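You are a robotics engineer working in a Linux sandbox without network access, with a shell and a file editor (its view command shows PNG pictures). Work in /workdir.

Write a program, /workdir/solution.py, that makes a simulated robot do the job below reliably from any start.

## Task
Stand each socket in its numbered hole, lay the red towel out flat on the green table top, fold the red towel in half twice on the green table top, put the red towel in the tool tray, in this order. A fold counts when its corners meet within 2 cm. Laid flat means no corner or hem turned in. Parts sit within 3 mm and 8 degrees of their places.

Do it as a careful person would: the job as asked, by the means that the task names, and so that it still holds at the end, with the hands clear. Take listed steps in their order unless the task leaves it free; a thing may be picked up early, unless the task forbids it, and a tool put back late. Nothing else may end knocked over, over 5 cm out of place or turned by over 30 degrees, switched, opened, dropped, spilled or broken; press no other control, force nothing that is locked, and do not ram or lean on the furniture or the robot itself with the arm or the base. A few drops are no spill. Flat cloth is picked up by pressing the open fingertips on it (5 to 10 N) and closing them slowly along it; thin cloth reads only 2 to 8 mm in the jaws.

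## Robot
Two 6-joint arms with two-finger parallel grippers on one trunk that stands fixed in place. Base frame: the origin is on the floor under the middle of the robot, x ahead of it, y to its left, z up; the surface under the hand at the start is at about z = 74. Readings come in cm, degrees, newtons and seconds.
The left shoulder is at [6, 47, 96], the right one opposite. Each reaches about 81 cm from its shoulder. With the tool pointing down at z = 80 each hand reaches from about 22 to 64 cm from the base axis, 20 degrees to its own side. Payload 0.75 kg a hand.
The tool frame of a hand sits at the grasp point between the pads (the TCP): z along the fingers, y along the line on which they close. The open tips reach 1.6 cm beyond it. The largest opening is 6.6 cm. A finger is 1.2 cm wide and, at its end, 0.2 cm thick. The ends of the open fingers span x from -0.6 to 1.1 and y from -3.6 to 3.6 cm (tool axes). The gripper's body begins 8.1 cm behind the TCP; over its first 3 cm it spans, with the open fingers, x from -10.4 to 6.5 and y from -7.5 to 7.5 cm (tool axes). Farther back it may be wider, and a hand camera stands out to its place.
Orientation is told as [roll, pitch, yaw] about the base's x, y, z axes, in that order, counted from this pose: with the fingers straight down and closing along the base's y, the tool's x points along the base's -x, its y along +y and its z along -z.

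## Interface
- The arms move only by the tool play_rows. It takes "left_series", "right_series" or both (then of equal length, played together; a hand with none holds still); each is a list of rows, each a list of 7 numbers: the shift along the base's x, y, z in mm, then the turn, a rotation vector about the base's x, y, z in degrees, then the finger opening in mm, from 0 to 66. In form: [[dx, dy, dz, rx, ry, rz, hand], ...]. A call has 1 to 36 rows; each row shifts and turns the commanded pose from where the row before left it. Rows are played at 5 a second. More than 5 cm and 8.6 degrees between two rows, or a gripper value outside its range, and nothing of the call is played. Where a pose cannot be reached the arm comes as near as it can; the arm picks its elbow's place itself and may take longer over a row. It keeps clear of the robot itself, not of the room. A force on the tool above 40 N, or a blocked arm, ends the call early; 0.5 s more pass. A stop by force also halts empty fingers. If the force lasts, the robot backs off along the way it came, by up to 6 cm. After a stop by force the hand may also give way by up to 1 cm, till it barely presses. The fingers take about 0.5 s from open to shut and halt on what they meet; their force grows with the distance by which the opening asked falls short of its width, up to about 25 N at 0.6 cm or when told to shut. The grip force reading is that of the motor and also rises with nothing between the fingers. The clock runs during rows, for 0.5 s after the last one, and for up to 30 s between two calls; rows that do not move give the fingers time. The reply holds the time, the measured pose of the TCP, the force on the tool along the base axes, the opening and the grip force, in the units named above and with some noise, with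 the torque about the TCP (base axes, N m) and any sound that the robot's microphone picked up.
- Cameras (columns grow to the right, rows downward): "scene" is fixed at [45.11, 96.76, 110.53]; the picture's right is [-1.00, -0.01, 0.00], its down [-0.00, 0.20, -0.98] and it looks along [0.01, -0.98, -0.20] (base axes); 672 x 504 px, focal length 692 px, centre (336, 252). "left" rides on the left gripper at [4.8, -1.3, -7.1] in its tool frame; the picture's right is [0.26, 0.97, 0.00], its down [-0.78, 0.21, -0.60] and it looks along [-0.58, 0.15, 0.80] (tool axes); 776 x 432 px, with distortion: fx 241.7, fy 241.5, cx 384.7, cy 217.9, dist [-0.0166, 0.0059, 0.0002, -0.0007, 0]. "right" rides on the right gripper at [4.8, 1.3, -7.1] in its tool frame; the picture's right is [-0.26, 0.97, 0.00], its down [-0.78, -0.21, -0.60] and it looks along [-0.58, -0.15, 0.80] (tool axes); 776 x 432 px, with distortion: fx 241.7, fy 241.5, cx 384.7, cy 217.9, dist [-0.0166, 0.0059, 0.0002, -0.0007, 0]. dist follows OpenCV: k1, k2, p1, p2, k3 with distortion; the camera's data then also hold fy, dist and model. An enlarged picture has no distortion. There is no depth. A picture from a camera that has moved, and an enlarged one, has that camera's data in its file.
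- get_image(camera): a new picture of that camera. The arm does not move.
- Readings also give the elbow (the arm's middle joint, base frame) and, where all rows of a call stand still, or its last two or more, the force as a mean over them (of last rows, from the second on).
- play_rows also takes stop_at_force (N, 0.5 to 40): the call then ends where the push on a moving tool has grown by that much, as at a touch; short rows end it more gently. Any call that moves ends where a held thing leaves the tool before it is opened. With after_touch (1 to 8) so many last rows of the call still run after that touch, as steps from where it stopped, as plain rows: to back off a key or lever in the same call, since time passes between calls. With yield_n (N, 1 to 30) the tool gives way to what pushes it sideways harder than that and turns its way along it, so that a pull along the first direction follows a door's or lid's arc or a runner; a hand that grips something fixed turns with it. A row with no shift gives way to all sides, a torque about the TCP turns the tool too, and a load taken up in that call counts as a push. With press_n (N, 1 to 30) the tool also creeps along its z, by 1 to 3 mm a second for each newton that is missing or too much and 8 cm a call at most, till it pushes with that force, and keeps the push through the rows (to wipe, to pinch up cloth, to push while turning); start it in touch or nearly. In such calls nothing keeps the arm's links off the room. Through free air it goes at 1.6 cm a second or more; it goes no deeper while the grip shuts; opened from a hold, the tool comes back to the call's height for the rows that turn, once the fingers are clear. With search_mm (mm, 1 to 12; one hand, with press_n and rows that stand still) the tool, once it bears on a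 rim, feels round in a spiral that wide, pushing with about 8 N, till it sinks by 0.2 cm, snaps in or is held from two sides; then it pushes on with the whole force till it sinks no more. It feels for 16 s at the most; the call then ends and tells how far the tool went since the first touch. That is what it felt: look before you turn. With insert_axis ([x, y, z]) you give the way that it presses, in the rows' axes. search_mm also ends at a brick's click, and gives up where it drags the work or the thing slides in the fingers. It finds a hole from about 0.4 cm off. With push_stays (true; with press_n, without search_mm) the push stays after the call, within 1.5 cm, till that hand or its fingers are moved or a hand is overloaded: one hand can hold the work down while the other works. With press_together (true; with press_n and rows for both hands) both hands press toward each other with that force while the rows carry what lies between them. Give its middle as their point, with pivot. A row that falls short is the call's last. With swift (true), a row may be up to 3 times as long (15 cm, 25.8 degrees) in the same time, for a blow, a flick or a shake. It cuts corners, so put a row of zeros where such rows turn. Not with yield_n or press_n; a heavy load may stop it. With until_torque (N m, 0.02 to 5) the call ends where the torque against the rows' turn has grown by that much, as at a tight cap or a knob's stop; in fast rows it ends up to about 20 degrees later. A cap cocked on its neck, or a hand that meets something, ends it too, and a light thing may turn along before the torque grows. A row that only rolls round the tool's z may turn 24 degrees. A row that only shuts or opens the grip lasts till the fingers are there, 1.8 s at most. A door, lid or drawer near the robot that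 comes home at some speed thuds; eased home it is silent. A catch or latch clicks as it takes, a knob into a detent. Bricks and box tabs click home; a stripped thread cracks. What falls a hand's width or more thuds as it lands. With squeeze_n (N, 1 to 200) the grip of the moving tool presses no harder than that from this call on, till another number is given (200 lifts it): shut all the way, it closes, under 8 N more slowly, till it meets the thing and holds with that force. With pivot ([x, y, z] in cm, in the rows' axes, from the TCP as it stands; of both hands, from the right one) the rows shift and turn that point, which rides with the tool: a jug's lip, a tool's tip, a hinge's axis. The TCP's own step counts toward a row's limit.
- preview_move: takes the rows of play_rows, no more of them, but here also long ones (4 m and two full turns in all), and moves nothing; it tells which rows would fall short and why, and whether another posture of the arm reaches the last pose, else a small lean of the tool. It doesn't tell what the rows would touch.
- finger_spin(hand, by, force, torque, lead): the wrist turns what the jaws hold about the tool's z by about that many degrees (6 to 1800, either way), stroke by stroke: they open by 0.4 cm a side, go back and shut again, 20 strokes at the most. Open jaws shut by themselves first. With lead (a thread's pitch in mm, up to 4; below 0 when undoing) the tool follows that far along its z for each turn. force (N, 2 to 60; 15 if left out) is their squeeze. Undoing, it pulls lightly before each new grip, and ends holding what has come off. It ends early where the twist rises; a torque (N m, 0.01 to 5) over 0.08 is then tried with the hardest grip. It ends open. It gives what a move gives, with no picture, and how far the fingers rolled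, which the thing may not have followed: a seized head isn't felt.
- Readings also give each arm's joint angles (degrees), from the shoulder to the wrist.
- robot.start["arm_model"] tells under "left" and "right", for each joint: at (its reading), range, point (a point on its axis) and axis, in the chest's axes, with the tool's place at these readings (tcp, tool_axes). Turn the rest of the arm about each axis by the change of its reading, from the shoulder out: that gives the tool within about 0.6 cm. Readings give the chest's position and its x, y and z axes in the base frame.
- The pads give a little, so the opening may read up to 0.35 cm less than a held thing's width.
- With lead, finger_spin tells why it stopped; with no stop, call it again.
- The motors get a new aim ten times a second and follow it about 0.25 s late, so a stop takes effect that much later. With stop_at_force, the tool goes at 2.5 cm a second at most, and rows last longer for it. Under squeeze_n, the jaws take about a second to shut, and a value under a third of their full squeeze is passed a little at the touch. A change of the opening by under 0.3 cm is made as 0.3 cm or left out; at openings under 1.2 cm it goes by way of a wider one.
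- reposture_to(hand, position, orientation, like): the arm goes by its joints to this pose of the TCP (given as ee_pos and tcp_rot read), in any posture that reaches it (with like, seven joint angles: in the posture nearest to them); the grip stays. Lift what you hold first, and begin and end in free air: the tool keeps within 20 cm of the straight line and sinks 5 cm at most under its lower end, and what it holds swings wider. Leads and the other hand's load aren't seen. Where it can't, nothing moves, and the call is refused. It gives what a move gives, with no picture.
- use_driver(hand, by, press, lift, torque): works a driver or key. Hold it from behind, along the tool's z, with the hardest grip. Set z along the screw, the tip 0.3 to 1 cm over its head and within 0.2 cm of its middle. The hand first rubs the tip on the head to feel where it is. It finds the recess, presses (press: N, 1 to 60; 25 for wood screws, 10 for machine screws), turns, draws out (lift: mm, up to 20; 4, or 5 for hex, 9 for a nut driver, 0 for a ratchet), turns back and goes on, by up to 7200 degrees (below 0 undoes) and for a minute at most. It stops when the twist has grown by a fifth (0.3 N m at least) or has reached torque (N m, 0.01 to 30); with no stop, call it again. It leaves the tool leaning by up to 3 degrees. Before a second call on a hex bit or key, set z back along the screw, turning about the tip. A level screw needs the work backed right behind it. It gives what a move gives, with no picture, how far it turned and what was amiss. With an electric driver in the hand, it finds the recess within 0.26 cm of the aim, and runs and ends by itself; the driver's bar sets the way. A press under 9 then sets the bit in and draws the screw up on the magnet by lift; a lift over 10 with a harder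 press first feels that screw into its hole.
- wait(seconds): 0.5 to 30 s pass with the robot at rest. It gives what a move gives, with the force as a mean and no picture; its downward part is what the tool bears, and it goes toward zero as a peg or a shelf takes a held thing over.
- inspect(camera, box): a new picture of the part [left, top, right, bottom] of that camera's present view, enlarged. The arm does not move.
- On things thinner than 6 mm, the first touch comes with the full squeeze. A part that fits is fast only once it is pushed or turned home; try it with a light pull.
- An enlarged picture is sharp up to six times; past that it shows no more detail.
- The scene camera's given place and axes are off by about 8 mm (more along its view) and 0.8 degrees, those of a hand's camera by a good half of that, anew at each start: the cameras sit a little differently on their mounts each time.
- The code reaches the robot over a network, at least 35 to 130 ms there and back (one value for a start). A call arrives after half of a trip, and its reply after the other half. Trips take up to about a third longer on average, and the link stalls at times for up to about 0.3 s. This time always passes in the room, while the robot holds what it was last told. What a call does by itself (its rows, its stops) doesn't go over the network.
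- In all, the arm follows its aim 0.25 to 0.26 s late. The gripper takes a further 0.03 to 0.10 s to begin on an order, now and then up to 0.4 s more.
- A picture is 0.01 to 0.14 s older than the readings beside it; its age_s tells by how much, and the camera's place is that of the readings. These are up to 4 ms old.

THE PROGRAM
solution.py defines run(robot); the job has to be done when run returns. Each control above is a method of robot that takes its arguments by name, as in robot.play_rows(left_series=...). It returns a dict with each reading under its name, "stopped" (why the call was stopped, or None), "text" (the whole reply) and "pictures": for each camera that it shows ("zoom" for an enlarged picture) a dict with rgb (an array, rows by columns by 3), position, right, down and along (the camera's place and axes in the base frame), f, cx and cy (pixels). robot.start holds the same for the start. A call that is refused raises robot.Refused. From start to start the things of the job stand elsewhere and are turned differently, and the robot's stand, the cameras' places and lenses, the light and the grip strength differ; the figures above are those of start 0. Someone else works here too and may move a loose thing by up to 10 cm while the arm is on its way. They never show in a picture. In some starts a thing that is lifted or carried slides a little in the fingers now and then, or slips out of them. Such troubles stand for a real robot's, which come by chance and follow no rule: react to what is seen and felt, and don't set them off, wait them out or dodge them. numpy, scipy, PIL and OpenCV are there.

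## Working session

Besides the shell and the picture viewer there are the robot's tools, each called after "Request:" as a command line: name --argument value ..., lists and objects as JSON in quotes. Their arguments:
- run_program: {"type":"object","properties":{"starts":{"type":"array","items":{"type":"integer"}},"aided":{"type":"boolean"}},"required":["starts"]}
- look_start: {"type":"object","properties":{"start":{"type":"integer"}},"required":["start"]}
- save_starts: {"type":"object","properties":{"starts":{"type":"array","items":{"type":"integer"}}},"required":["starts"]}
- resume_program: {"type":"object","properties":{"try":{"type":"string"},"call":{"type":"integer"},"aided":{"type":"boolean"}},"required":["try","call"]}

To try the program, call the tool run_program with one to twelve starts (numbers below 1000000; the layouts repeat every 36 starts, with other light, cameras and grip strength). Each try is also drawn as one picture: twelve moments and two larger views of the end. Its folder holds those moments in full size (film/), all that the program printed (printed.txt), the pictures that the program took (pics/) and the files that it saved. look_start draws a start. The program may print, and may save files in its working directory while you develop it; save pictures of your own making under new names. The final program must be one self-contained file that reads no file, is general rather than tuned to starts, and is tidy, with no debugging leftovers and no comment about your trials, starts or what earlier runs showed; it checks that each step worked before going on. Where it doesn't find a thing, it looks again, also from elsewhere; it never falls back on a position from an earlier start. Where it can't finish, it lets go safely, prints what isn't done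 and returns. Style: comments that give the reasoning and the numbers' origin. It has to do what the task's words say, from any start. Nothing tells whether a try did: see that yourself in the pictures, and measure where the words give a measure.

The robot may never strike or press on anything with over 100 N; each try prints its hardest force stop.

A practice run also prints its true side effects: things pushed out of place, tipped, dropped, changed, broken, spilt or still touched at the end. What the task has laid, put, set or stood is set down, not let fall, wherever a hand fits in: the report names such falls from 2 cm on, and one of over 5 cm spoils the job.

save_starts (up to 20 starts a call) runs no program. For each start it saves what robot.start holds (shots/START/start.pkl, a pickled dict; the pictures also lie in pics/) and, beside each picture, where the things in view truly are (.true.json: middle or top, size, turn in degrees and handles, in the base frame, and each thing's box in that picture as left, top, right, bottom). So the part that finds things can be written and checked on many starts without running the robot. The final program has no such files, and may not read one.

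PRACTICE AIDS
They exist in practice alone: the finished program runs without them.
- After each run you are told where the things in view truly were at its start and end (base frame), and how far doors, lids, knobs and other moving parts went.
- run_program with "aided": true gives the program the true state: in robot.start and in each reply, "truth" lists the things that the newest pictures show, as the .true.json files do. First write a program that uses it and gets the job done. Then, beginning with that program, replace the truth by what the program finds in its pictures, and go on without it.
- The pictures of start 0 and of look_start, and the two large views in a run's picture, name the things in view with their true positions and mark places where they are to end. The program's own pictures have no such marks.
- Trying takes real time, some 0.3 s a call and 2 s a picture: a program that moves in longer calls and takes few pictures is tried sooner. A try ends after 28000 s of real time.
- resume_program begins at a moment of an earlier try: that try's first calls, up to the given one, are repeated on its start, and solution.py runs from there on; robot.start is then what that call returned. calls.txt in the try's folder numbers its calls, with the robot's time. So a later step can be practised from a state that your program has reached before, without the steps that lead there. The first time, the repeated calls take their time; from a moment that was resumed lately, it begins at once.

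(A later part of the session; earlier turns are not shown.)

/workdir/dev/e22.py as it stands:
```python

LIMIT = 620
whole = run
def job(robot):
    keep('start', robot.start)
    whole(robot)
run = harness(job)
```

```bash
cd /workdir/dev && cat p4_towel.py | tail -n +421; sed -n 312,335p p1_core.py
```

```text
    def trail(self, grip):
        """Let the towel hang from one hand and draw it out across the table, so that its corners part."""
        arm, other = grip.arm, next(arm for arm in self.rig.arms if arm is not grip.arm)
        note('TRAIL', arm.name)  # dev
        self.rig.go(other, *other.by_joints(looking(other, (36, 38 * other.side, 104))), speed=20, opening=FULL_OPEN)
        grip = grip.turned(wrap(-0.25 * np.pi * arm.side - grip.heading))
        self.carry([grip], [[grip.holding_at(arm.tip(), 30)]], speed=14)
        if self.lay([grip], [np.array([43, MIDDLE + 22 * arm.side])], np.array([0, arm.side]), [(30, 32), (2, 4), (0, 2.5)]):
            self.unpinch([grip])
        else:
            self.let_go([grip])

    def stretch(self, grips):
        """Part the hands until the cloth between them holds them back, then slacken it; gives their distance.
        Free arms keep step within 0.2; a lag of 0.8 is about 3 N."""
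        rig, lag, width = self.rig, 0, 0

        def part(by):
            before = norm(rig.left.tip() - rig.right.tip())
            rig.move({arm: [shifted(arm.pose(), [0, arm.side * by / 2, 0])] for arm in rig.arms}, speed=4, rest=1)
            return before, norm(rig.left.tip() - rig.right.tip())

        while lag < 0.8 and width < 46 and self.holding(grips):
            before, width = part(2.0)
            lag = max(lag + 1.9 - (width - before), 0)
        return part(-lag - 1.0)[1]


# ---------------------------------------------------------------------------- the towel

class Towel(Hands):
    """Lays the towel flat, folds it twice and puts it in the tray."""

    def __init__(self, rig, tray, block):
        super().__init__(rig, tray, block)
        self.outline = None
        self.missed = np.zeros((0, 2))      # tips at which a pinch has failed since the towel last moved
        self.drags = 0                      # one-handed drags in a row
        self.turned = 0.0                   # by how much the spreadings have turned the towel
        self.uses = np.zeros(4)             # how much each hem has been held of late
        self.taut = False                   # whether the last spreading ended with a drag over the table's edge
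        self.peels = 0                      # tries at opening a folded towel
        self.rounds = 0                     # moves of the towel in all

    def look(self, near=MIDDLE):
        """See the towel from four places, which between them leave nothing hidden by the fingers.
        If it is not where it was expected (y = near), look again where it is, or to both sides."""
        rig, sides = self.rig, [-22, 20, MIDDLE]
        for _ in range(5):
            views = []
            for x, y, roll in ((43, 16, 30), (38, 15, -30)):
                poses = {arm: reaching_look(arm, (x, near + arm.side * y, 105), arm.side * roll) for arm in rig.arms}
                for arm in rig.arms:
                    rig.unwind(arm, poses[arm])
                rig.move({arm: arm.by_joints(poses[arm]) for arm in rig.arms}, speed=20, rest=2,
                         openings=dict.fromkeys(rig.arms, FULL_OPEN))
                views += [rig.look(arm) for arm in rig.arms]
            try:
                self.outline = Outline(views)
            except Trouble:
                if not sides:
                    raise
                near = sides.pop(0)
                continue
            o = self.outline; keep('outline', (o.line, 4)); note('OUTLINE area', int(o.area), 'middle', o.middle, o.depths, o.widths, o.dent, 0 if o.is_flat() else 1 if o.is_strip() else 2 if o.is_quarter() else None); tw('seen')  # dev
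            if abs(np.clip(self.outline.middle[1], -22, 20) - near) < 13:
                return
            near = np.clip(self.outline.middle[1], -22, 20)

    # ------------------------------------------------------------ laying out

    def hem(self, a, b):
        """Which of the towel's four hems two tips would be the ends of, told by the way they face."""
        across = left_of(a.place - b.place)
        return round((bearing(across * np.sign(across @ (a.inward + b.inward))) - self.turned) / (np.pi / 2)) % 4

    def promise(self, a, b):
        """A hem's promise, less for tips that were missed, and for a hem that has been held of late:
        what one way of laying has left turned in, only another way brings out."""
        misses = sum((norm(self.missed - tip.place) < 4).sum() for tip in (a, b))
        return self.outline.promise(a, b) - 0.8 * misses - 2.5 * self.uses[self.hem(a, b)]

    def far_end(self, hanging):
        """The x at which hands that lay outward end: the hem then lies on the table, if they reach so far."""
        return min(self.rig.front + 3 + hanging, 59)

    def spreading_grips(self, a, b):
        """Grips for two tips, and whether the towel is then laid outward: it keeps the same side up,
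        as turning it over would turn the held hem back."""
        for left, right in sorted([(a, b), (b, a)], key=lambda two: two[1].place[1] - two[0].place[1]):
            outward = (left.inward + right.inward) @ left_of(left.place - right.place) > 0
            grips = unit(left.place - right.place)[1] > -0.4 and self.pair(
                lambda arm, tilt: self.corner_grips(arm, left if arm is self.rig.left else right, tilt),
                self.far_end(28) if outward else self.rig.front + 9)
            if grips:
                return grips, outward
        return None

    def spread(self, grips, outward, hem):
        """Lift the towel by two pinches, stretch it between them and lay it down."""
        rig = self.rig
        line, centre = (rig.left.tip() - rig.right.tip())[:2], (rig.left.tip() + rig.right.tip())[:2] / 2
        spin, width = wrap(np.pi / 2 - bearing(line)), max(norm(line) - 1.0, 16)

        def rising(grip, share):
            half = (norm(line) + share * (width - norm(line))) / 2 * direction(bearing(line) + share * spin)
            place = centre + share * ((42 if outward else 50, MIDDLE) - centre) + grip.arm.side * half
            return grip.holding_at(place, 4 + 22 * np.sqrt(share), share * spin)

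        note('spread', outward, int(spin / DEG), *[int((g.heading + spin) / DEG) for g in grips])  # dev
        if not self.carry(grips, [[rising(grip, share) for share in (0, 0.1, 0.4, 0.7, 1)] for grip in grips], speed=12):
            return self.give_up(grips)
        grips = [grip.turned(spin) for grip in grips]
        width = self.stretch(grips)
        inset = 1.2 + 2 * np.mean([np.abs(grip.gather) for grip in grips], axis=0)
        long_hem = width + 2 * inset[1] > FLAT.mean()
        note('eased', width, width + 2 * inset[1], rig.left.opening, rig.right.opening); tw('taut')  # dev
        hanging = FLAT[0 if long_hem else 1] - inset[0]
        end = self.far_end(hanging) if outward else rig.front + 4 + inset[0]
        ends = [np.array([end, MIDDLE + grip.arm.side * width / 2]) for grip in grips]
        if not self.holding(grips):
            laid = False
        elif outward and long_hem:
            laid = self.drag_over_edge(grips, ends, hanging, 2.5)
        else:
            laid = self.touch_down(grips, ends, np.array([1 if outward else -1, 0]), hanging,
                                   end - rig.front if outward else 70 - 0.4 * max(hanging - 26, 0) - end, 2.5)
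        if not laid:
            return self.give_up(grips)
        self.uses = 0.6 * self.uses + np.eye(4)[hem]
        self.turned, self.taut = np.pi * outward - hem * np.pi / 2, outward and long_hem
        self.unpinch(grips)

    def drag(self, grip, shift):
        """Drag the towel over the table by one pinch."""
        out = grip.place + shift - grip.arm.shoulder[:2]
        end = grip.arm.shoulder[:2] + unit(out) * min(norm(out), 63)
        end = np.maximum(end, [self.rig.front + 8, -24])
        note('DRAG', grip.arm.name, grip.place, end, label(grip.place - 1.5 * grip.gather))  # dev
        self.carry([grip], [[grip.holding_at(grip.arm.tip(), 4), grip.holding_at(end, 4), grip.holding_at(end, 2.5)]], speed=12)
        self.give_up([grip])

    def take(self, grips, tips):
        """Pinch at these tips; True if all hold. A miss is undone and remembered."""
        if self.hover(grips, self.outline):
            if self.pinch(grips, 6.0):
                self.missed, self.taut = np.zeros((0, 2)), False
                return True
            tips = [tip for tip, grip in zip(tips, grips) if not self.holding([grip])]
            self.unpinch(grips)
        self.missed = np.r_[self.missed, [tip.place for tip in tips]]
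        return False

    def open_further(self):
        """One step toward a flat towel. Hung up by the two ends of any hem, it falls open. If the
        best hems are out of reach, they are dragged nearer; with no hem at all, it is trailed."""
        outline, tips = self.outline, self.outline.tips()
        pairs = sorted(((self.promise(a, b), a, b) for a, b in itertools.combinations(tips, 2) if norm(a.place - b.place) > 16),
                       key=lambda pair: -pair[0])
        shift = (45, MIDDLE) - np.mean([outline.middle, *[(a.place + b.place) / 2 for _, a, b in pairs[:1]]], axis=0)
        may_drag = norm(shift) > 5 and self.drags < 2
        for promise, a, b in pairs:
            if may_drag and promise < pairs[0][0] - 1.2:
                break
            chosen = self.spreading_grips(a, b)
            if chosen:
                note('CHOSEN', promise, *[x for t in (a, b) for x in (t.place, t.oddness, label(t.place))], 'best', pairs[0][0], 'hem', self.hem(a, b), self.uses)  # dev
                self.drags = 0
                if self.take(chosen[0], sorted((a, b), key=lambda tip: norm(tip.place - chosen[0][0].place))):
                    self.spread(*chosen, self.hem(a, b))
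                return
        # A drag pulls the foremost tip, as cloth cannot be pushed; a trail takes the likeliest corner.
        lead = unit(shift) / 6 * may_drag
        for tip in sorted(tips, key=lambda tip: tip.oddness - tip.place @ lead + (norm(self.missed - tip.place) < 4).sum()):
            grips = sorted((grip for arm in self.rig.arms for grip in self.corner_grips(arm, tip)),
                           key=lambda grip: grip.cost + max(norm(grip.place + shift - grip.arm.shoulder[:2]) - 63, 0) / 5)[:1]
            if grips:
                self.drags = self.drags + 1 if may_drag else 0
                if self.take(grips, [tip]):
                    self.uses = np.zeros(4)
                    if may_drag:
                        self.drag(grips[0], shift)
                    else:
                        self.trail(grips[0])
                return
        raise Trouble("the towel lies out of reach")

    def peel(self):
        """Open a folded towel. A pinch would take all its layers, so the upper one is caught by its
        edge, next to a corner. The sides are tried in turn, first those that folding leaves open."""
        for facing in np.roll([(0, 1), (0, -1), (-1, 0), (1, 0)], -self.peels, axis=0):
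            self.peels += 1
            ends, normal = self.outline.side(facing)
            edge = ends[0] + 3 * unit(ends[1] - ends[0])
            for arm in sorted(self.rig.arms, key=lambda arm: norm(edge - arm.shoulder[:2])):
                grips = self.edge_grips(arm, edge, normal)
                if grips:
                    note('PEEL', arm.name, facing, edge)  # dev
                    if self.hover(grips, self.outline):
                        self.pinch(grips, 4.0)
                        self.uses = np.zeros(4)
                        return self.trail(grips[0]) if self.holding(grips) else self.unpinch(grips)
                    return None
        return self.open_further()

    # ------------------------------------------------------------ folding

    def fold_lengthwise(self):
        """The first fold: each hand pinches one end of the long middle line. Lifted by that ridge, the
        towel falls in half by itself; nothing has to be aimed at a corner, and no corner is creased.
        It is laid as far to the right as the tray allows, as the right hand makes the second fold."""
        rig, outline = self.rig, self.outline
        hanging = (FLAT[0] - FOLD_PINCH) / 2
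        end = rig.front + 5 + hanging
        grips = self.pair(lambda arm, tilt: self.grips_at(
            arm, outline.corners[int(arm is rig.right)].mean(0) - arm.side * 1.8 * outline.leftward,
            bearing(outline.outward), FOLD_PINCH, least_tilt=tilt), end)
        note('FOLD1', bool(grips))  # dev
        if not grips:
            return self.open_further()
        if not self.hover(grips, outline):
            return None
        if not self.pinch(grips, 7.0):
            return self.unpinch(grips)
        width = norm(rig.left.tip() - rig.right.tip())
        middle = max(placed(self.tray, border(TRAY_SIZE))[:, 1].max() + 5.5 + FLAT[1] / 2, -7)
        lifted = self.carry(grips, [[grip.holding_at(grip.arm.tip(), hanging + 3)] for grip in grips], speed=8, rest=1)
        tw('up')  # dev
        grips = [grip.turned(-bearing(outline.outward)) for grip in grips]
        if lifted and self.drag_over_edge(grips, [np.array([end, middle + grip.arm.side * width / 2]) for grip in grips], hanging, 2.2):
            return self.let_go(grips)
        return self.give_up(grips)

    def left_end(self, before, forward):
        """The middle of the strip's left end, seen by the left hand while the right one holds the other."""
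        rig, arm = self.rig, self.rig.left
        # The fingers leave the picture free from 3 cm behind the camera to 17 cm ahead of it.
        rig.go(arm, *arm.by_joints(reaching(arm, at_height(before - 4.5 * forward, 100), bearing(-forward), 0)), speed=20, rest=2)
        view = rig.look(arm)
        rig.go(arm, *arm.by_joints(looking(arm, (36, 40, 104))), speed=20)
        try:
            return Outline([view], (CLOTH_PLAN.points - before) @ forward > -13).side(forward)[0].mean(0)
        except Trouble:
            return None

    def fold_crosswise(self):
        """The second fold: the right hand takes both layers by the middle of the strip's right end
        and leads them over to the left end, on an arc flat enough to leave the lower half at rest."""
        arm = self.rig.right
        (near, normal), (far, forward) = [(ends.mean(0), normal) for ends, normal in map(self.outline.side, ((0, -1), (0, 1)))]
        grips = self.edge_grips(arm, near, normal)
        note('FOLD2', bool(grips), near, far)  # dev
        if not grips:
            return self.peel()
        grip, = grips
        grip.roll = BOTH_LAYERS
        if not self.hover(grips, self.outline):
            return None
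        if not self.pinch(grips, 4.0):
            return self.let_go(grips)
        self.rig.look(arm)  # dev
        # The cloth slides under the inner finger by chance amounts. Drawn taut, the strip tells by
        # its other end how much of its length is in the jaws.
        drawn = self.carry(grips, [[grip.holding_at(arm.tip(), 2.0), grip.holding_at(near + 1.5 * normal, 2.0)]], speed=6)
        start, seen = arm.tip()[:2], self.left_end(far, forward)
        bite = np.inf if seen is None else norm(far - near) - norm(seen - start)
        note('BITE', bite, 'tip', arm.tip(), 'seen', seen, 'was', far); tw('dragged')  # dev
        if not drawn or not -0.5 < bite < 5.5:
            return self.let_go(grips)
        end = seen - bite * unit(seen - start)
        radius = norm(end - start) / 2
        arc = [grip.holding_at(start + share * (end - start), height) for share, height in (
            (0.02, 2.5), (0.25, 0.55 * radius), (0.5, 0.85 * radius), (0.75, 0.55 * radius), (0.97, 3.2))]
        if self.carry(grips, [arc], speed=8):
            self.carry(grips, [[grip.holding_at(end, 1.6)]], speed=4, rest=1)
        note('ARC', arm.tip(), end, np.arccos(-arm.pose()[1][2, 2]) / DEG); tw('down'); self.rig.look(arm)  # dev
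        return self.let_go(grips)

    # ------------------------------------------------------------ into the tray

    def stow(self):
        """Take the folded towel by its second fold, which faces the tray, and draw it in over the rim.
        All four layers hang from that fold, so the drag keeps them in line."""
        rig = self.rig
        toward = max(direction(self.tray[2] + np.arange(4) * np.pi / 2).T, key=lambda way: -way[1])
        ends, normal = self.outline.side(toward)
        grips = self.edge_grips(rig.right, ends.mean(0), normal, 4.0)
        note('STOW', bool(grips), self.tray)  # dev
        if not grips:
            raise Trouble("the folded towel lies out of reach")
        if not self.hover(grips, self.outline):
            return
        if self.pinch(grips, 4.0):
            grip, start = grips[0], rig.right.tip()[:2]
            grip.tilt, spin = 0, wrap(bearing(toward) - bearing(normal))
            # The towel's middle trails 8.3 behind the fingertips, and the hand is 7.5 wide to each side.
            end = np.maximum(self.tray[:2] + 8.3 * toward, [0, rig.wall + 8.5])
            run = (end - start) @ toward
            # It comes in line with the tray in the first half of the way, and trails straight in the second.
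            way = [grip.holding_at(start, 3.5)] + [
                grip.holding_at(end - short * run * toward + aside * (start - end + run * toward), height, (1 - aside) * spin)
                for short, aside, height in ((0.9, 0.7, 4.5), (0.62, 0.05, 5.5), (0.4, 0, 5.5), (0.07, 0, 5), (0, 0, 2.2))]
            self.carry(grips, [way], speed=7, rest=1)
            tw('down')  # dev
        self.let_go(grips)

    def look_at_tray(self):
        """Find the tray anew; gives the towel's outline if it is in sight there."""
        views = tray_views(self.rig, self.tray)
        tray = find_tray(views)
        if tray is None:
            raise Trouble("the tray was not found")
        self.tray = tray
        try:
            return Outline(views)
        except Trouble:
            return None

    # ------------------------------------------------------------ the three steps

    def count_round(self):
        self.rounds += 1
        if CLOCK[0] > self.limit: raise Trouble('time')  # dev
        if self.rounds > 60:
            raise Trouble("the towel does not come to lie as it should")

    def lay_flat(self):
        """Open the towel until it lies flat. A drag over the table's edge leaves it the smoothest, so
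        that is to be the last move. The picture's measures are themselves uncertain by some mm, so
        the limits widen a little each time that the towel only just misses them."""
        near_misses, self.peels = 0, 0
        while not (self.outline.is_flat(min(0.1 * max(near_misses - 2, 0), 0.4)) and (self.taut or near_misses > 2)):
            self.count_round()
            near_misses += self.outline.is_flat()
            if self.outline.is_doubled():
                self.peel()
            else:
                self.open_further()
            self.look()
        note('FLAT')  # dev

    def fold_twice(self, slack):
        """Fold the flat towel twice; True if both folds have come out right."""
        self.look_at_tray()
        while self.outline.is_flat():
            self.count_round()
            self.fold_lengthwise()
            self.look(-5)
            meet('fold1')  # dev
        folded = self.outline.is_strip(slack)
        # A bite that has failed may have left the strip's end a little ruffled.
        while folded and self.outline.is_strip(slack + 0.7):
            self.count_round()
            self.fold_crosswise()
            self.look(-2)
            meet('fold2')  # dev
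        return folded and self.outline.is_quarter(slack)

    def put_away(self):
        """Put the folded towel in the tray; True if it lies there, still folded."""
        while self.outline.is_quarter(1.5):
            self.count_round()
            self.stow()
            seen = self.look_at_tray()
            meet('stow')  # dev
            if seen: note('OUTLINE area', int(seen.area), 'middle', seen.middle, seen.depths, seen.widths, seen.dent, 'beyond', beyond(self.tray, TRAY_SIZE, seen.line).max(), 2 if seen.is_quarter() else None)  # dev
            if seen and beyond(self.tray, TRAY_SIZE, seen.line).max() < 0.5 and seen.is_quarter(1.0):
                return True
            self.look(-22)
        return False
        where = np.r_[where, np.full(rest, where[-1])]
        legs = np.minimum(where.astype(int), len(marks) - 2)
        rows = {arm: arm.rows([between(path[i], path[i + 1], w - i) for i, w in zip(legs, where)])
                for arm, path in paths.items()}
        rows = within_row_limits(rows)
        count = len(next(iter(rows.values())))
        openings = {arm: [(openings or {}).get(arm, arm.asked)] * count for arm in paths}
        return self.play(rows, openings, **options)

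    def go(self, arm, *path, opening=None, **options):
        return self.move({arm: path}, openings=None if opening is None else {arm: opening}, **options)

    def settle(self, goals, within=0.15, tries=3):
        """Correct what friction left of the last move, until each TCP is at its goal."""
        for _ in range(tries):
            off = {arm: [goal] for arm, goal in goals.items() if norm(arm.pose()[0] - goal[0]) > within}
            if not off:
                return True
            self.move(off, speed=5)
        return all(norm(arm.pose()[0] - goal[0]) <= 2 * within for arm, goal in goals.items())

    def jaws(self, openings, **options):
        """Stand still and take the jaws through these openings ({arm: [cm, ...]})."""
        rows = {arm: [(np.zeros(6), None)] * len(steps) for arm, steps in openings.items()}
```

```bash
cd /workdir/dev && ./build.sh p1_core.py p2_vision.py p3_sockets.py p4_towel.py hooks.py p5_main.py e22.py; cat t_seq.py
```

```text
2388 lines
import sys,re,glob,os
for a in sys.argv[1:]:
  for p in sorted(glob.glob('/workdir/runs/'+a), key=lambda p:int(p.split('start')[1])):
    out=[]
    for l in open(p+'/notes.txt'):
        t=l.split('] ',1)[-1].strip(); c=re.match(r'\[c(\d+)',l)
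        if t.startswith('MODE'): out.append('M'+t[5:8])
        elif t.startswith('OUTLINE'): out.append('a'+t.split()[2]+('' if t.endswith('None') else '/f'+t[-1])+'|')
        elif t.startswith('CHOSEN'):
            m=re.findall(r'\] -?[\d.]+ (\w+)',t); out.append('c%s:'%c.group(1)+''.join(x[0] for x in m))
        elif t.startswith('spread'): out.append('out' if 'True' in t else 'in')
        elif t.startswith('pinch ('):
            v=[float(x) for x in re.findall(r', ([\d.]+), [\d.]+\)',t.split('[')[0])]
            if min(v)<0.1: out.append('MISS')
        elif 'left the tool' in t: out.append('SLIP')
        elif t.startswith('STOPPED'): out.append('STOP')
        elif t.startswith('KEY') and (not out or out[-1]!='key'): out.append('key')
        elif t.startswith('eased'): out.append('s'+t.split()[2][:2])
        elif t.startswith('FLAT'): out.append('FLAT@'+re.search(r' t(\d+)',l).group(1))
        elif t.startswith('DRAG'): out.append('c%s:DRAG'%c.group(1)+t.split()[-1][0])
        elif t.startswith(('FOLD','STOW','TRAIL','HOVER','REOPEN','RELAY')): out.append(t[:22])
        elif t.startswith('HALVES'): out.append(re.sub(r'\s+',' ',t))
        elif t.startswith('MEET'): out.append(re.sub(r'\s+',' ',t.split(' z ')[0]))
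        elif 'Traceback' in t: out.append('CRASH')
    print(os.path.basename(p),' '.join(out))
```

Request:
run_program --starts '[108,109,110,111,112,113,114,115,116,117,118,119]' --aided true

```text
start 108: the program ran to its end; ended at 862 s after 524 calls; force stops 0; side effects: none; picture: runs/028_start108/film.png
truly, at the start (base frame, cm): socket block middle [77.5, -44.6, 75.3], turned 77.0 degrees; thirteen millimetre socket middle [54.6, -42.2, 76.3], turned -2.0 degrees; seventeen millimetre socket middle [38.7, -52.1, 76.3], turned -2.0 degrees; nineteen millimetre socket middle [46.9, -46.9, 76.3], turned -2.0 degrees; twenty-two millimetre socket middle [54.2, -52.6, 76.3], turned -2.0 degrees; twenty-seven millimetre socket middle [39.6, -41.6, 76.3], turned -2.0 degrees; red towel middle [54.6, -22.7, 75.8], its own corners [[49.1, -19.0, 74.1], [43.8, -29.2, 75.4], [61.3, -28.1, 74.1], [65.0, -9.6, 74.1]], 32% lying open; green table top top [65.0, 7.7, 74.0], turned 90.0 degrees; tray top [47.4, -46.9, 74.4], turned -2.0 degrees; tool tray middle [47.4, -46.9, 75.1], turned -2.0 degrees
truly, at the end (base frame, cm): socket block middle [75.8, -44.2, 75.3], turned 98.0 degrees; thirteen millimetre socket middle [76.6, -54.0, 76.9], turned -52.0 degrees; seventeen millimetre socket middle [75.9, -49.8, 76.9], turned 47.0 degrees; nineteen millimetre socket middle [75.4, -45.4, 76.9], turned 38.0 degrees; twenty-two millimetre socket middle [74.6, -40.8, 76.9], turned 43.0 degrees; twenty-seven millimetre socket middle [73.9, -35.6, 76.9], turned 74.0 degrees; red towel middle [46.6, -1.0, 74.4], its own corners [[31.5, -15.8, 74.1], [32.6, 13.0, 74.1], [58.7, 15.6, 74.1], [60.3, -11.0, 74.3]], 75% lying open; green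 table top top [65.0, 7.7, 74.0], turned 90.0 degrees; tray top [47.4, -46.9, 74.4], turned -2.0 degrees; tool tray middle [47.4, -46.9, 75.1], turned -2.0 degrees; folded blue t-shirt middle [50.9, 60.3, 76.9], turned -89.0 degrees; folded blue t-shirt middle [52.6, 60.8, 74.9], turned -91.0 degrees
Stopped: time. Not done: lay the towel out flat; fold the towel twice; put the towel in the tray.
calls 524 t 862.2 wall 2416

start 109: the program ran to its end; ended at 746 s after 467 calls; force stops 0; side effects: none; picture: runs/028_start109/film.png
truly, at the start (base frame, cm): socket block middle [65.6, -42.7, 75.3], turned -29.0 degrees; thirteen millimetre socket middle [44.3, -53.4, 76.3], turned -86.0 degrees; seventeen millimetre socket middle [32.9, -38.6, 76.3], turned -86.0 degrees; nineteen millimetre socket middle [38.8, -46.2, 76.3], turned -86.0 degrees; twenty-two millimetre socket middle [33.8, -54.0, 76.3], turned -86.0 degrees; twenty-seven millimetre socket middle [43.4, -38.4, 76.3], turned -86.0 degrees; red towel middle [47.9, -16.1, 75.8], its own corners [[44.8, -13.4, 74.1], [38.8, -23.4, 77.6], [44.0, -22.3, 75.7], [63.0, -10.2, 74.1]], 29% lying open; green table top top [60.0, 7.7, 74.0], turned 90.0 degrees; tray top [38.9, -46.7, 74.4], turned -86.0 degrees; tool tray middle [38.9, -46.7, 75.1], turned -86.0 degrees
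truly, at the end (base frame, cm): socket block middle [65.3, -42.8, 75.3], turned -28.0 degrees; thirteen millimetre socket middle [57.1, -37.6, 76.9], turned -36.0 degrees; seventeen millimetre socket middle [60.8, -39.6, 76.9], turned -36.0 degrees; nineteen millimetre socket middle [64.7, -41.7, 76.9], turned -125.0 degrees; twenty-two millimetre socket middle [68.9, -43.9, 76.9], turned -30.0 degrees; twenty-seven millimetre socket middle [73.5, -46.4, 76.9], turned -55.0 degrees; red towel middle [39.3, -46.6, 74.8], its own corners [[32.4, -36.4, 74.5], [32.2, -36.5, 74.9], [33.8, -36.8, 76.0], [33.2, -39.7, 75.9]], 27% lying open; green table top top [60.0, 7.7, 74.0], turned 90.0 degrees; tray top [38.9, -46.7, 74.4], turned -86.0 degrees; tool tray middle [38.9, -46.7, 75.1], turned -86.0 degrees; folded blue t-shirt middle [45.9, 60.3, 76.9], turned -89.0 degrees
Done: the sockets stand in their holes, and the towel lies folded in the tray.
calls 467 t 745.7 wall 1944

start 110: the program ran to its end; ended at 810 s after 513 calls; force stops 0; side effects: none; picture: runs/028_start110/film.png
truly, at the start (base frame, cm): socket block middle [64.3, -48.0, 75.3], turned -59.0 degrees; thirteen millimetre socket middle [46.8, -55.2, 76.3], turned -90.0 degrees; seventeen millimetre socket middle [36.4, -39.6, 76.3], turned -90.0 degrees; nineteen millimetre socket middle [41.8, -47.7, 76.3], turned -90.0 degrees; twenty-two millimetre socket middle [36.3, -55.1, 76.3], turned -90.0 degrees; twenty-seven millimetre socket middle [46.9, -40.2, 76.3], turned -90.0 degrees; red towel middle [49.4, -16.1, 75.6], its own corners [[45.2, -17.6, 74.1], [44.3, -26.8, 77.6], [50.2, -27.5, 74.1], [59.7, -5.2, 74.1]], 29% lying open; green table top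 top [60.0, 7.7, 74.0], turned 90.0 degrees; tray top [41.8, -48.2, 74.4], turned -90.0 degrees; tool tray middle [41.8, -48.2, 75.1], turned -90.0 degrees
truly, at the end (base frame, cm): socket block middle [64.1, -48.1, 75.3], turned -59.0 degrees; thirteen millimetre socket middle [59.8, -39.4, 76.9], turned -50.0 degrees; seventeen millimetre socket middle [61.9, -42.9, 76.9], turned -162.0 degrees; nineteen millimetre socket middle [64.2, -46.7, 76.9], turned -42.0 degrees; twenty-two millimetre socket middle [66.5, -50.8, 76.9], turned -41.0 degrees; twenty-seven millimetre socket middle [69.3, -55.4, 76.9], turned -91.0 degrees; red towel middle [47.1, 0.6, 74.3], its own corners [[65.5, 17.5, 74.2], [65.5, -11.2, 74.1], [29.6, -15.7, 75.1], [26.8, 11.0, 74.1]], 91% lying open; green table top top [60.0, 7.7, 74.0], turned 90.0 degrees; tray top [41.8, -48.2, 74.4], turned -90.0 degrees; tool tray middle [41.8, -48.2, 75.1], turned -90.0 degrees; folded blue t-shirt middle [45.9, 60.3, 76.9], turned -89.0 degrees; folded blue t-shirt middle [47.6, 60.8, 74.9], turned -91.0 degrees
Stopped: time. Not done: lay the towel out flat; fold the towel twice; put the towel in the tray.
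calls 513 t 810.2 wall 2274

start 111: the program ran to its end; ended at 530 s after 340 calls; force stops 0; side effects: none; picture: runs/028_start111/film.png
truly, at the start (base frame, cm): socket block middle [72.7, -42.4, 75.3], turned 158.0 degrees; thirteen millimetre socket middle [44.3, -54.1, 76.3], turned -91.0 degrees; seventeen millimetre socket middle [34.1, -38.4, 76.3], turned -91.0 degrees; nineteen millimetre socket middle [39.5, -46.5, 76.3], turned -91.0 degrees; twenty-two millimetre socket middle [33.8, -53.9, 76.3], turned -91.0 degrees; twenty-seven millimetre socket middle [44.6, -39.1, 76.3], turned -91.0 degrees; red towel middle [46.3, -16.9, 75.9], its own corners [[43.7, -12.4, 74.1], [35.2, -22.7, 77.5], [46.1, -32.2, 74.1], [60.1, -9.3, 74.1]], 34% lying open; green table top top [60.0, 7.7, 74.0], turned 90.0 degrees; tray top [39.5, -47.0, 74.4], turned -91.0 degrees; tool tray middle [39.5, -47.0, 75.1], turned -91.0 degrees
truly, at the end (base frame, cm): socket block middle [70.4, -42.6, 75.3], turned 161.0 degrees; thirteen millimetre socket middle [79.4, -46.5, 76.9], turned -29.0 degrees; seventeen millimetre socket middle [75.5, -45.1, 76.9], turned -150.0 degrees; nineteen millimetre socket middle [71.2, -43.6, 76.9], turned -41.0 degrees; twenty-two millimetre socket middle [66.8, -42.1, 76.9], turned -11.0 degrees; twenty-seven millimetre socket middle [61.8, -40.3, 76.9], turned -61.0 degrees; red towel middle [39.4, -46.5, 74.8], its own corners [[32.6, -36.2, 74.6], [32.2, -36.8, 74.7], [33.8, -36.6, 74.9], [33.2, -38.8, 75.3]], 26% lying open; green table top top [60.0, 7.7, 74.0], turned 90.0 degrees; tray top [39.5, -47.0, 74.4], turned -91.0 degrees; tool tray middle [39.5, -47.0, 75.1], turned -91.0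 degrees; folded blue t-shirt middle [45.9, 60.3, 76.9], turned -89.0 degrees; folded blue t-shirt middle [47.6, 60.8, 74.9], turned -91.0 degrees
Done: the sockets stand in their holes, and the towel lies folded in the tray.
calls 340 t 530.3 wall 1252

start 112: the program ran to its end; ended at 843 s after 586 calls; force stops 0; side effects: none; picture: runs/028_start112/film.png
truly, at the start (base frame, cm): socket block middle [73.0, -40.4, 75.3], turned -86.0 degrees; thirteen millimetre socket middle [44.8, -53.2, 76.3], turned -89.0 degrees; seventeen millimetre socket middle [34.0, -37.9, 76.3], turned -89.0 degrees; nineteen millimetre socket middle [39.6, -45.8, 76.3], turned -89.0 degrees; twenty-two millimetre socket middle [34.3, -53.4, 76.3], turned -89.0 degrees; twenty-seven millimetre socket middle [44.5, -38.2, 76.3], turned -89.0 degrees; red towel middle [50.0, -18.5, 75.8], its own corners [[46.1, -19.2, 74.1], [46.7, -30.9, 77.6], [51.9, -28.3, 74.7], [57.9, -5.7, 74.1]], 28% lying open; green table top top [60.0, 7.7, 74.0], turned 90.0 degrees; tray top [39.6, -46.3, 74.4], turned -89.0 degrees; tool tray middle [39.6, -46.3, 75.1], turned -89.0 degrees
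truly, at the end (base frame, cm): socket block middle [72.2, -40.3, 75.3], turned -86.0 degrees; thirteen millimetre socket middle [72.2, -30.5, 76.9], turned -31.0 degrees; seventeen millimetre socket middle [72.5, -34.7, 76.9], turned -141.0 degrees; nineteen millimetre socket middle [72.8, -39.1, 76.9], turned -39.0 degrees; twenty-two millimetre socket middle [73.1, -43.8, 76.9], turned -30.0 degrees; twenty-seven millimetre socket middle [73.5, -49.0, 76.9], turned -139.0 degrees; red towel middle [40.0, -46.6, 74.9], its own corners [[34.9, -37.2, 74.8], [34.9, -38.6, 75.2], [34.1, -35.4, 74.5], [33.9, -35.3, 74.6]], 27% lying open; green table top top [60.0, 7.7, 74.0], turned 90.0 degrees; tray top [39.7, -46.3, 74.4], turned -89.0 degrees; tool tray middle [39.7, -46.3, 75.1], turned -89.0 degrees
Stopped: time. Not done: put the towel in the tray.
calls 586 t 842.6 wall 2042

start 113: the program ran to its end; ended at 823 s after 542 calls; force stops 0; side effects: none; picture: runs/028_start113/film.png
truly, at the start (base frame, cm): socket block middle [71.2, -38.2, 75.3], turned 97.0 degrees; thirteen millimetre socket middle [44.8, -54.8, 76.3], turned -95.0 degrees; seventeen millimetre socket middle [35.8, -38.4, 76.3], turned -95.0 degrees; nineteen millimetre socket middle [40.5, -46.8, 76.3], turned -95.0 degrees; twenty-two millimetre socket middle [34.4, -53.8, 76.3], turned -95.0 degrees; twenty-seven millimetre socket middle [46.2, -39.8, 76.3], turned -95.0 degrees; red towel middle [45.0, -16.9, 75.7], its own corners [[41.6, -14.8, 74.1], [36.0, -25.2, 77.6], [47.6, -31.8, 74.1], [57.1, -9.3, 74.1]], 33% lying open; green table top top [60.0, 7.7, 74.0], turned 90.0 degrees; tray top [40.5, -47.3, 74.4], turned -95.0 degrees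; tool tray middle [40.5, -47.3, 75.1], turned -95.0 degrees
truly, at the end (base frame, cm): socket block middle [71.0, -38.2, 75.3], turned 98.0 degrees; thirteen millimetre socket middle [71.7, -47.9, 76.9], turned -44.0 degrees; seventeen millimetre socket middle [71.1, -43.8, 76.9], turned -45.0 degrees; nineteen millimetre socket middle [70.4, -39.5, 76.9], turned -135.0 degrees; twenty-two millimetre socket middle [69.8, -34.7, 76.9], turned -15.0 degrees; twenty-seven millimetre socket middle [69.0, -29.5, 76.9], turned -122.0 degrees; red towel middle [39.3, -47.1, 74.8], its own corners [[33.3, -38.4, 75.2], [33.1, -39.4, 75.3], [32.7, -36.5, 74.6], [32.5, -36.7, 74.7]], 27% lying open; green table top top [60.0, 7.7, 74.0], turned 90.0 degrees; tray top [40.5, -47.3, 74.4], turned -95.0 degrees; tool tray middle [40.5, -47.3, 75.1], turned -95.0 degrees; folded blue t-shirt middle [45.9, 60.3, 76.9], turned -89.0 degrees
Stopped: time. Not done: put the towel in the tray.
calls 542 t 822.5 wall 1966

start 114: the program ran to its end; ended at 835 s after 534 calls; force stops 0; side effects: none; picture: runs/028_start114/film.png
truly, at the start (base frame, cm): socket block middle [74.9, -44.3, 75.3], turned -121.0 degrees; thirteen millimetre socket middle [43.3, -55.2, 76.3], turned -89.0 degrees; seventeen millimetre socket middle [32.6, -39.9, 76.3], turned -89.0 degrees; nineteen millimetre socket middle [38.2, -47.8, 76.3], turned -89.0 degrees; twenty-two millimetre socket middle [32.8, -55.4, 76.3], turned -89.0 degrees; twenty-seven millimetre socket middle [43.1, -40.2, 76.3], turned -89.0 degrees; red towel middle [42.1, -18.2, 75.8], its own corners [[38.1, -17.3, 74.1], [37.5, -29.8, 77.6], [47.8, -28.0, 74.1], [47.9, -4.2, 74.1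]], 28% lying open; green table top top [60.0, 7.7, 74.0], turned 90.0 degrees; tray top [38.2, -48.3, 74.4], turned -89.0 degrees; tool tray middle [38.2, -48.3, 75.1], turned -89.0 degrees
truly, at the end (base frame, cm): socket block middle [73.4, -44.7, 75.3], turned -102.0 degrees; thirteen millimetre socket middle [76.1, -35.4, 76.9], turned -12.0 degrees; seventeen millimetre socket middle [75.2, -39.4, 76.9], turned -18.0 degrees; nineteen millimetre socket middle [74.4, -43.8, 76.9], turned -135.0 degrees; twenty-two millimetre socket middle [73.3, -48.4, 76.9], turned -19.0 degrees; twenty-seven millimetre socket middle [72.2, -53.5, 76.9], turned -157.0 degrees; red towel middle [42.6, 1.4, 74.1], its own corners [[28.7, -18.8, 74.4], [57.8, -17.4, 74.6], [57.0, 21.6, 74.6], [27.6, 20.2, 74.5]], 98% lying open; green table top top [60.0, 7.7, 74.0], turned 90.0 degrees; tray top [38.2, -48.3, 74.4], turned -89.0 degrees; tool tray middle [38.2, -48.3, 75.1], turned -89.0 degrees; folded blue t-shirt middle [45.9, 60.3, 76.9], turned -89.0 degrees; folded blue t-shirt middle [47.6, 60.8, 74.9], turned -91.0 degrees
Stopped: time. Not done: lay the towel out flat; fold the towel twice; put the towel in the tray.
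calls 534 t 835.4 wall 2147

start 115: the program ran to its end; ended at 623 s after 412 calls; force stops 0; side effects: none; picture: runs/028_start115/film.png
truly, at the start (base frame, cm): socket block middle [70.8, -50.0, 75.3], turned -9.0 degrees; thirteen millimetre socket middle [44.4, -54.2, 76.3], turned -88.0 degrees; seventeen millimetre socket middle [33.4, -39.0, 76.3], turned -88.0 degrees; nineteen millimetre socket middle [39.1, -46.8, 76.3], turned -88.0 degrees; twenty-two millimetre socket middle [33.9, -54.5, 76.3], turned -88.0 degrees; twenty-seven millimetre socket middle [43.9, -39.2, 76.3], turned -88.0 degrees; red towel middle [52.0, -18.2, 75.7], its own corners [[48.9, -14.5, 74.1], [42.7, -25.5, 77.6], [48.4, -27.0, 74.1], [63.8, -10.9, 74.1]], 28% lying open; green table top top [60.0, 7.7, 74.0], turned 90.0 degrees; tray top [39.2, -47.3, 74.4], turned -88.0 degrees; tool tray middle [39.2, -47.3, 75.1], turned -88.0 degrees
truly, at the end (base frame, cm): socket block middle [69.8, -48.5, 75.3], turned -12.0 degrees; thirteen millimetre socket middle [60.4, -45.7, 76.9], turned -48.0 degrees; seventeen millimetre socket middle [64.6, -46.7, 76.9], turned -161.0 degrees; nineteen millimetre socket middle [68.9, -47.6, 76.9], turned -137.0 degrees; twenty-two millimetre socket middle [73.6, -48.6, 76.9], turned -27.0 degrees; twenty-seven millimetre socket middle [78.7, -49.7, 76.9], turned -62.0 degrees; red towel middle [39.3, -47.2, 74.9], its own corners [[34.0, -37.1, 76.0], [34.6, -39.8, 75.1], [32.1, -37.2, 74.8], [31.9, -37.1, 75.0]], 27% lying open; green table top top [60.0, 7.7, 74.0], turned 90.0 degrees; tray top [39.2, -47.3, 74.4], turned -88.0 degrees; tool tray middle [39.2, -47.3, 75.1], turned -88.0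 degrees; folded blue t-shirt middle [45.9, 60.3, 76.9], turned -89.0 degrees; folded blue t-shirt middle [47.6, 60.8, 74.9], turned -91.0 degrees
Stopped: the folded towel lies out of reach. Not done: put the towel in the tray.
calls 412 t 622.6 wall 1540

start 116: the program ran to its end; ended at 391 s after 230 calls; force stops 0; side effects: none; picture: runs/028_start116/film.png
truly, at the start (base frame, cm): socket block middle [69.4, -48.0, 75.3], turned -57.0 degrees; thirteen millimetre socket middle [44.9, -55.0, 76.3], turned -90.0 degrees; seventeen millimetre socket middle [34.3, -39.6, 76.3], turned -90.0 degrees; nineteen millimetre socket middle [39.8, -47.6, 76.3], turned -90.0 degrees; twenty-two millimetre socket middle [34.4, -55.1, 76.3], turned -90.0 degrees; twenty-seven millimetre socket middle [44.8, -40.0, 76.3], turned -90.0 degrees; red towel middle [45.8, -18.3, 75.7], its own corners [[42.1, -18.7, 74.1], [43.0, -29.8, 77.7], [50.4, -27.5, 75.0], [50.7, -4.1, 74.1]], 30% lying open; green table top top [60.0, 7.7, 74.0], turned 90.0 degrees; tray top [39.8, -48.1, 74.4], turned -90.0 degrees; tool tray middle [39.8, -48.1, 75.1], turned -90.0 degrees
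truly, at the end (base frame, cm): socket block middle [69.4, -48.0, 75.3], turned -57.0 degrees; thirteen millimetre socket middle [44.9, -55.0, 76.3], turned -90.0 degrees; seventeen millimetre socket middle [34.3, -39.6, 76.3], turned -90.0 degrees; nineteen millimetre socket middle [39.8, -47.6, 76.3], turned -90.0 degrees; twenty-two millimetre socket middle [42.1, -59.2, 76.3], turned -90.0 degrees; twenty-seven millimetre socket middle [74.7, -55.1, 76.9], turned -149.0 degrees; red towel middle [45.8, -18.3, 75.7], its own corners [[42.1, -18.7, 74.1], [43.0, -29.8, 77.7], [50.4, -27.5, 75.0], [50.7, -4.1, 74.1]], 30% lying open; green table top top [60.0, 7.7, 74.0], turned 90.0 degrees; tray top [39.8, -48.1, 74.4], turned -90.0 degrees; tool tray middle [39.8, -48.1, 75.1], turned -90.0 degrees; folded blue t-shirt middle [45.9, 60.3, 76.9], turned -89.0 degrees; folded blue t-shirt middle [47.6, 60.8, 74.9], turned -91.0 degrees
Stopped: the 22 socket was not found. Not done: stand the sockets in their holes; lay the towel out flat; fold the towel twice; put the towel in the tray.
calls 230 t 391.2 wall 545

start 117: the program ran to its end; ended at 604 s after 385 calls; force stops 0; side effects: none; picture: runs/028_start117/film.png
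truly, at the start (base frame, cm): socket block middle [66.2, -45.8, 75.3], turned 101.0 degrees; thirteen millimetre socket middle [46.7, -55.4, 76.3], turned -89.0 degrees; seventeen millimetre socket middle [36.0, -40.1, 76.3], turned -89.0 degrees; nineteen millimetre socket middle [41.6, -48.0, 76.3], turned -89.0 degrees; twenty-two millimetre socket middle [36.2, -55.6, 76.3], turned -89.0 degrees; twenty-seven millimetre socket middle [46.5, -40.4, 76.3], turned -89.0 degrees; red towel middle [43.6, -18.0, 75.7], its own corners [[38.8, -16.4, 74.1], [37.6, -28.6, 76.8], [48.3, -28.0, 74.1], [48.2, -4.9, 74.1]], 29% lying open; green table top top [60.0, 7.7, 74.0], turned 90.0 degrees; tray top [41.6, -48.5, 74.4], turned -89.0 degrees; tool tray middle [41.6, -48.5, 75.1], turned -89.0 degrees
truly, at the end (base frame, cm): socket block middle [65.5, -45.7, 75.3], turned 100.0 degrees; thirteen millimetre socket middle [66.5, -55.4, 76.9], turned -89.0 degrees; seventeen millimetre socket middle [65.7, -51.3, 76.9], turned -47.0 degrees; nineteen millimetre socket middle [65.0, -46.9, 76.9], turned -48.0 degrees; twenty-two millimetre socket middle [64.2, -42.2, 76.9], turned -39.0 degrees; twenty-seven millimetre socket middle [63.3, -37.1, 76.9], turned -69.0 degrees; red towel middle [41.2, -46.5, 74.8], its own corners [[34.3, -36.2, 74.5], [34.1, -36.2, 74.8], [36.0, -36.0, 74.8], [36.6, -39.8, 75.0]], 26% lying open; green table top top [60.0, 7.7, 74.0], turned 90.0 degrees; tray top [41.6, -48.5, 74.4], turned -89.0 degrees; tool tray middle [41.6, -48.5, 75.1], turned -89.0 degrees; folded blue t-shirt middle [45.9, 60.3, 76.9], turned -89.0 degrees; folded blue t-shirt middle [47.6, 60.8, 74.9], turned -91.0 degrees
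Done: the sockets stand in their holes, and the towel lies folded in the tray.
calls 385 t 603.9 wall 1554

start 118: the program ran to its end; ended at 328 s after 237 calls; force stops 0; side effects: none; picture: runs/028_start118/film.png
truly, at the start (base frame, cm): socket block middle [60.7, -48.3, 75.3], turned 83.0 degrees; thirteen millimetre socket middle [45.2, -54.5, 76.3], turned -86.0 degrees; seventeen millimetre socket middle [33.5, -39.8, 76.3], turned -86.0 degrees; nineteen millimetre socket middle [39.6, -47.4, 76.3], turned -86.0 degrees; twenty-two millimetre socket middle [34.7, -55.2, 76.3], turned -86.0 degrees; twenty-seven millimetre socket middle [44.1, -39.5, 76.3], turned -86.0 degrees; red towel middle [49.5, -15.2, 75.6], its own corners [[45.2, -15.3, 74.1], [44.5, -27.1, 77.7], [51.0, -25.3, 74.1], [59.6, -4.9, 74.1]], 29% lying open; green table top top [60.0, 7.7, 74.0], turned 90.0 degrees; tray top [39.7, -47.9, 74.4], turned -86.0 degrees; tool tray middle [39.7, -47.9, 75.1], turned -86.0 degrees
truly, at the end (base frame, cm): socket block middle [60.5, -48.3, 75.3], turned 83.0 degrees; thirteen millimetre socket middle [45.2, -54.5, 76.3], turned -86.0 degrees; seventeen millimetre socket middle [33.5, -39.8, 76.3], turned -86.0 degrees; nineteen millimetre socket middle [39.6, -47.4, 76.3], turned -86.0 degrees; twenty-two millimetre socket middle [47.5, -53.0, 76.3], turned -47.0 degrees; twenty-seven millimetre socket middle [60.9, -39.5, 76.9], turned -106.0 degrees; red towel middle [49.5, -15.2, 75.6], its own corners [[45.2, -15.3, 74.1], [44.5, -27.1, 77.7], [51.0, -25.3, 74.1], [59.6, -4.9, 74.1]], 29% lying open; green table top top [60.0, 7.7, 74.0], turned 90.0 degrees; tray top [39.7, -47.9, 74.4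], turned -86.0 degrees; tool tray middle [39.7, -47.9, 75.1], turned -86.0 degrees; folded blue t-shirt middle [45.9, 60.3, 76.9], turned -89.0 degrees; folded blue t-shirt middle [47.6, 60.8, 74.9], turned -91.0 degrees
Stopped: the 22 socket was not found. Not done: stand the sockets in their holes; lay the towel out flat; fold the towel twice; put the towel in the tray.
calls 237 t 327.6 wall 488

start 119: the program ran to its end; ended at 664 s after 454 calls; force stops 0; side effects: none; picture: runs/028_start119/film.png
truly, at the start (base frame, cm): socket block middle [76.1, -42.7, 75.3], turned 139.0 degrees; thirteen millimetre socket middle [43.9, -53.2, 76.3], turned -89.0 degrees; seventeen millimetre socket middle [33.2, -37.8, 76.3], turned -89.0 degrees; nineteen millimetre socket middle [38.8, -45.7, 76.3], turned -89.0 degrees; twenty-two millimetre socket middle [33.4, -53.3, 76.3], turned -89.0 degrees; twenty-seven millimetre socket middle [43.7, -38.2, 76.3], turned -89.0 degrees; red towel middle [46.4, -16.0, 75.8], its own corners [[43.3, -13.4, 74.1], [37.8, -24.6, 77.6], [44.4, -24.0, 75.4], [61.9, -9.2, 74.1]], 32% lying open; green table top top [60.0, 7.7, 74.0], turned 90.0 degrees; tray top [38.8, -46.2, 74.4], turned -89.0 degrees; tool tray middle [38.8, -46.2, 75.1], turned -89.0 degrees
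truly, at the end (base frame, cm): socket block middle [75.2, -42.3, 75.3], turned 139.0 degrees; thirteen millimetre socket middle [82.0, -49.2, 76.9], turned -45.0 degrees; seventeen millimetre socket middle [79.0, -46.5, 76.9], turned -165.0 degrees; nineteen millimetre socket middle [75.6, -43.5, 76.9], turned -48.0 degrees; twenty-two millimetre socket middle [72.1, -40.4, 76.9], turned -18.0 degrees; twenty-seven millimetre socket middle [68.1, -37.0, 76.9], turned -124.0 degrees; red towel middle [38.4, -47.2, 74.9], its own corners [[32.1, -36.2, 74.5], [31.6, -36.6, 75.1], [32.5, -38.0, 75.0], [32.3, -39.6, 75.2]], 26% lying open; green table top top [60.0, 7.7, 74.0], turned 90.0 degrees; tray top [38.8, -46.2, 74.4], turned -89.0 degrees; tool tray middle [38.8, -46.2, 75.1], turned -89.0 degrees; folded blue t-shirt middle [45.9, 60.3, 76.9], turned -89.0 degrees; folded blue t-shirt middle [47.6, 60.8, 74.9], turned -91.0 degrees
Done: the sockets stand in their holes, and the towel lies folded in the tray.
calls 454 t 664.3 wall 1512
```

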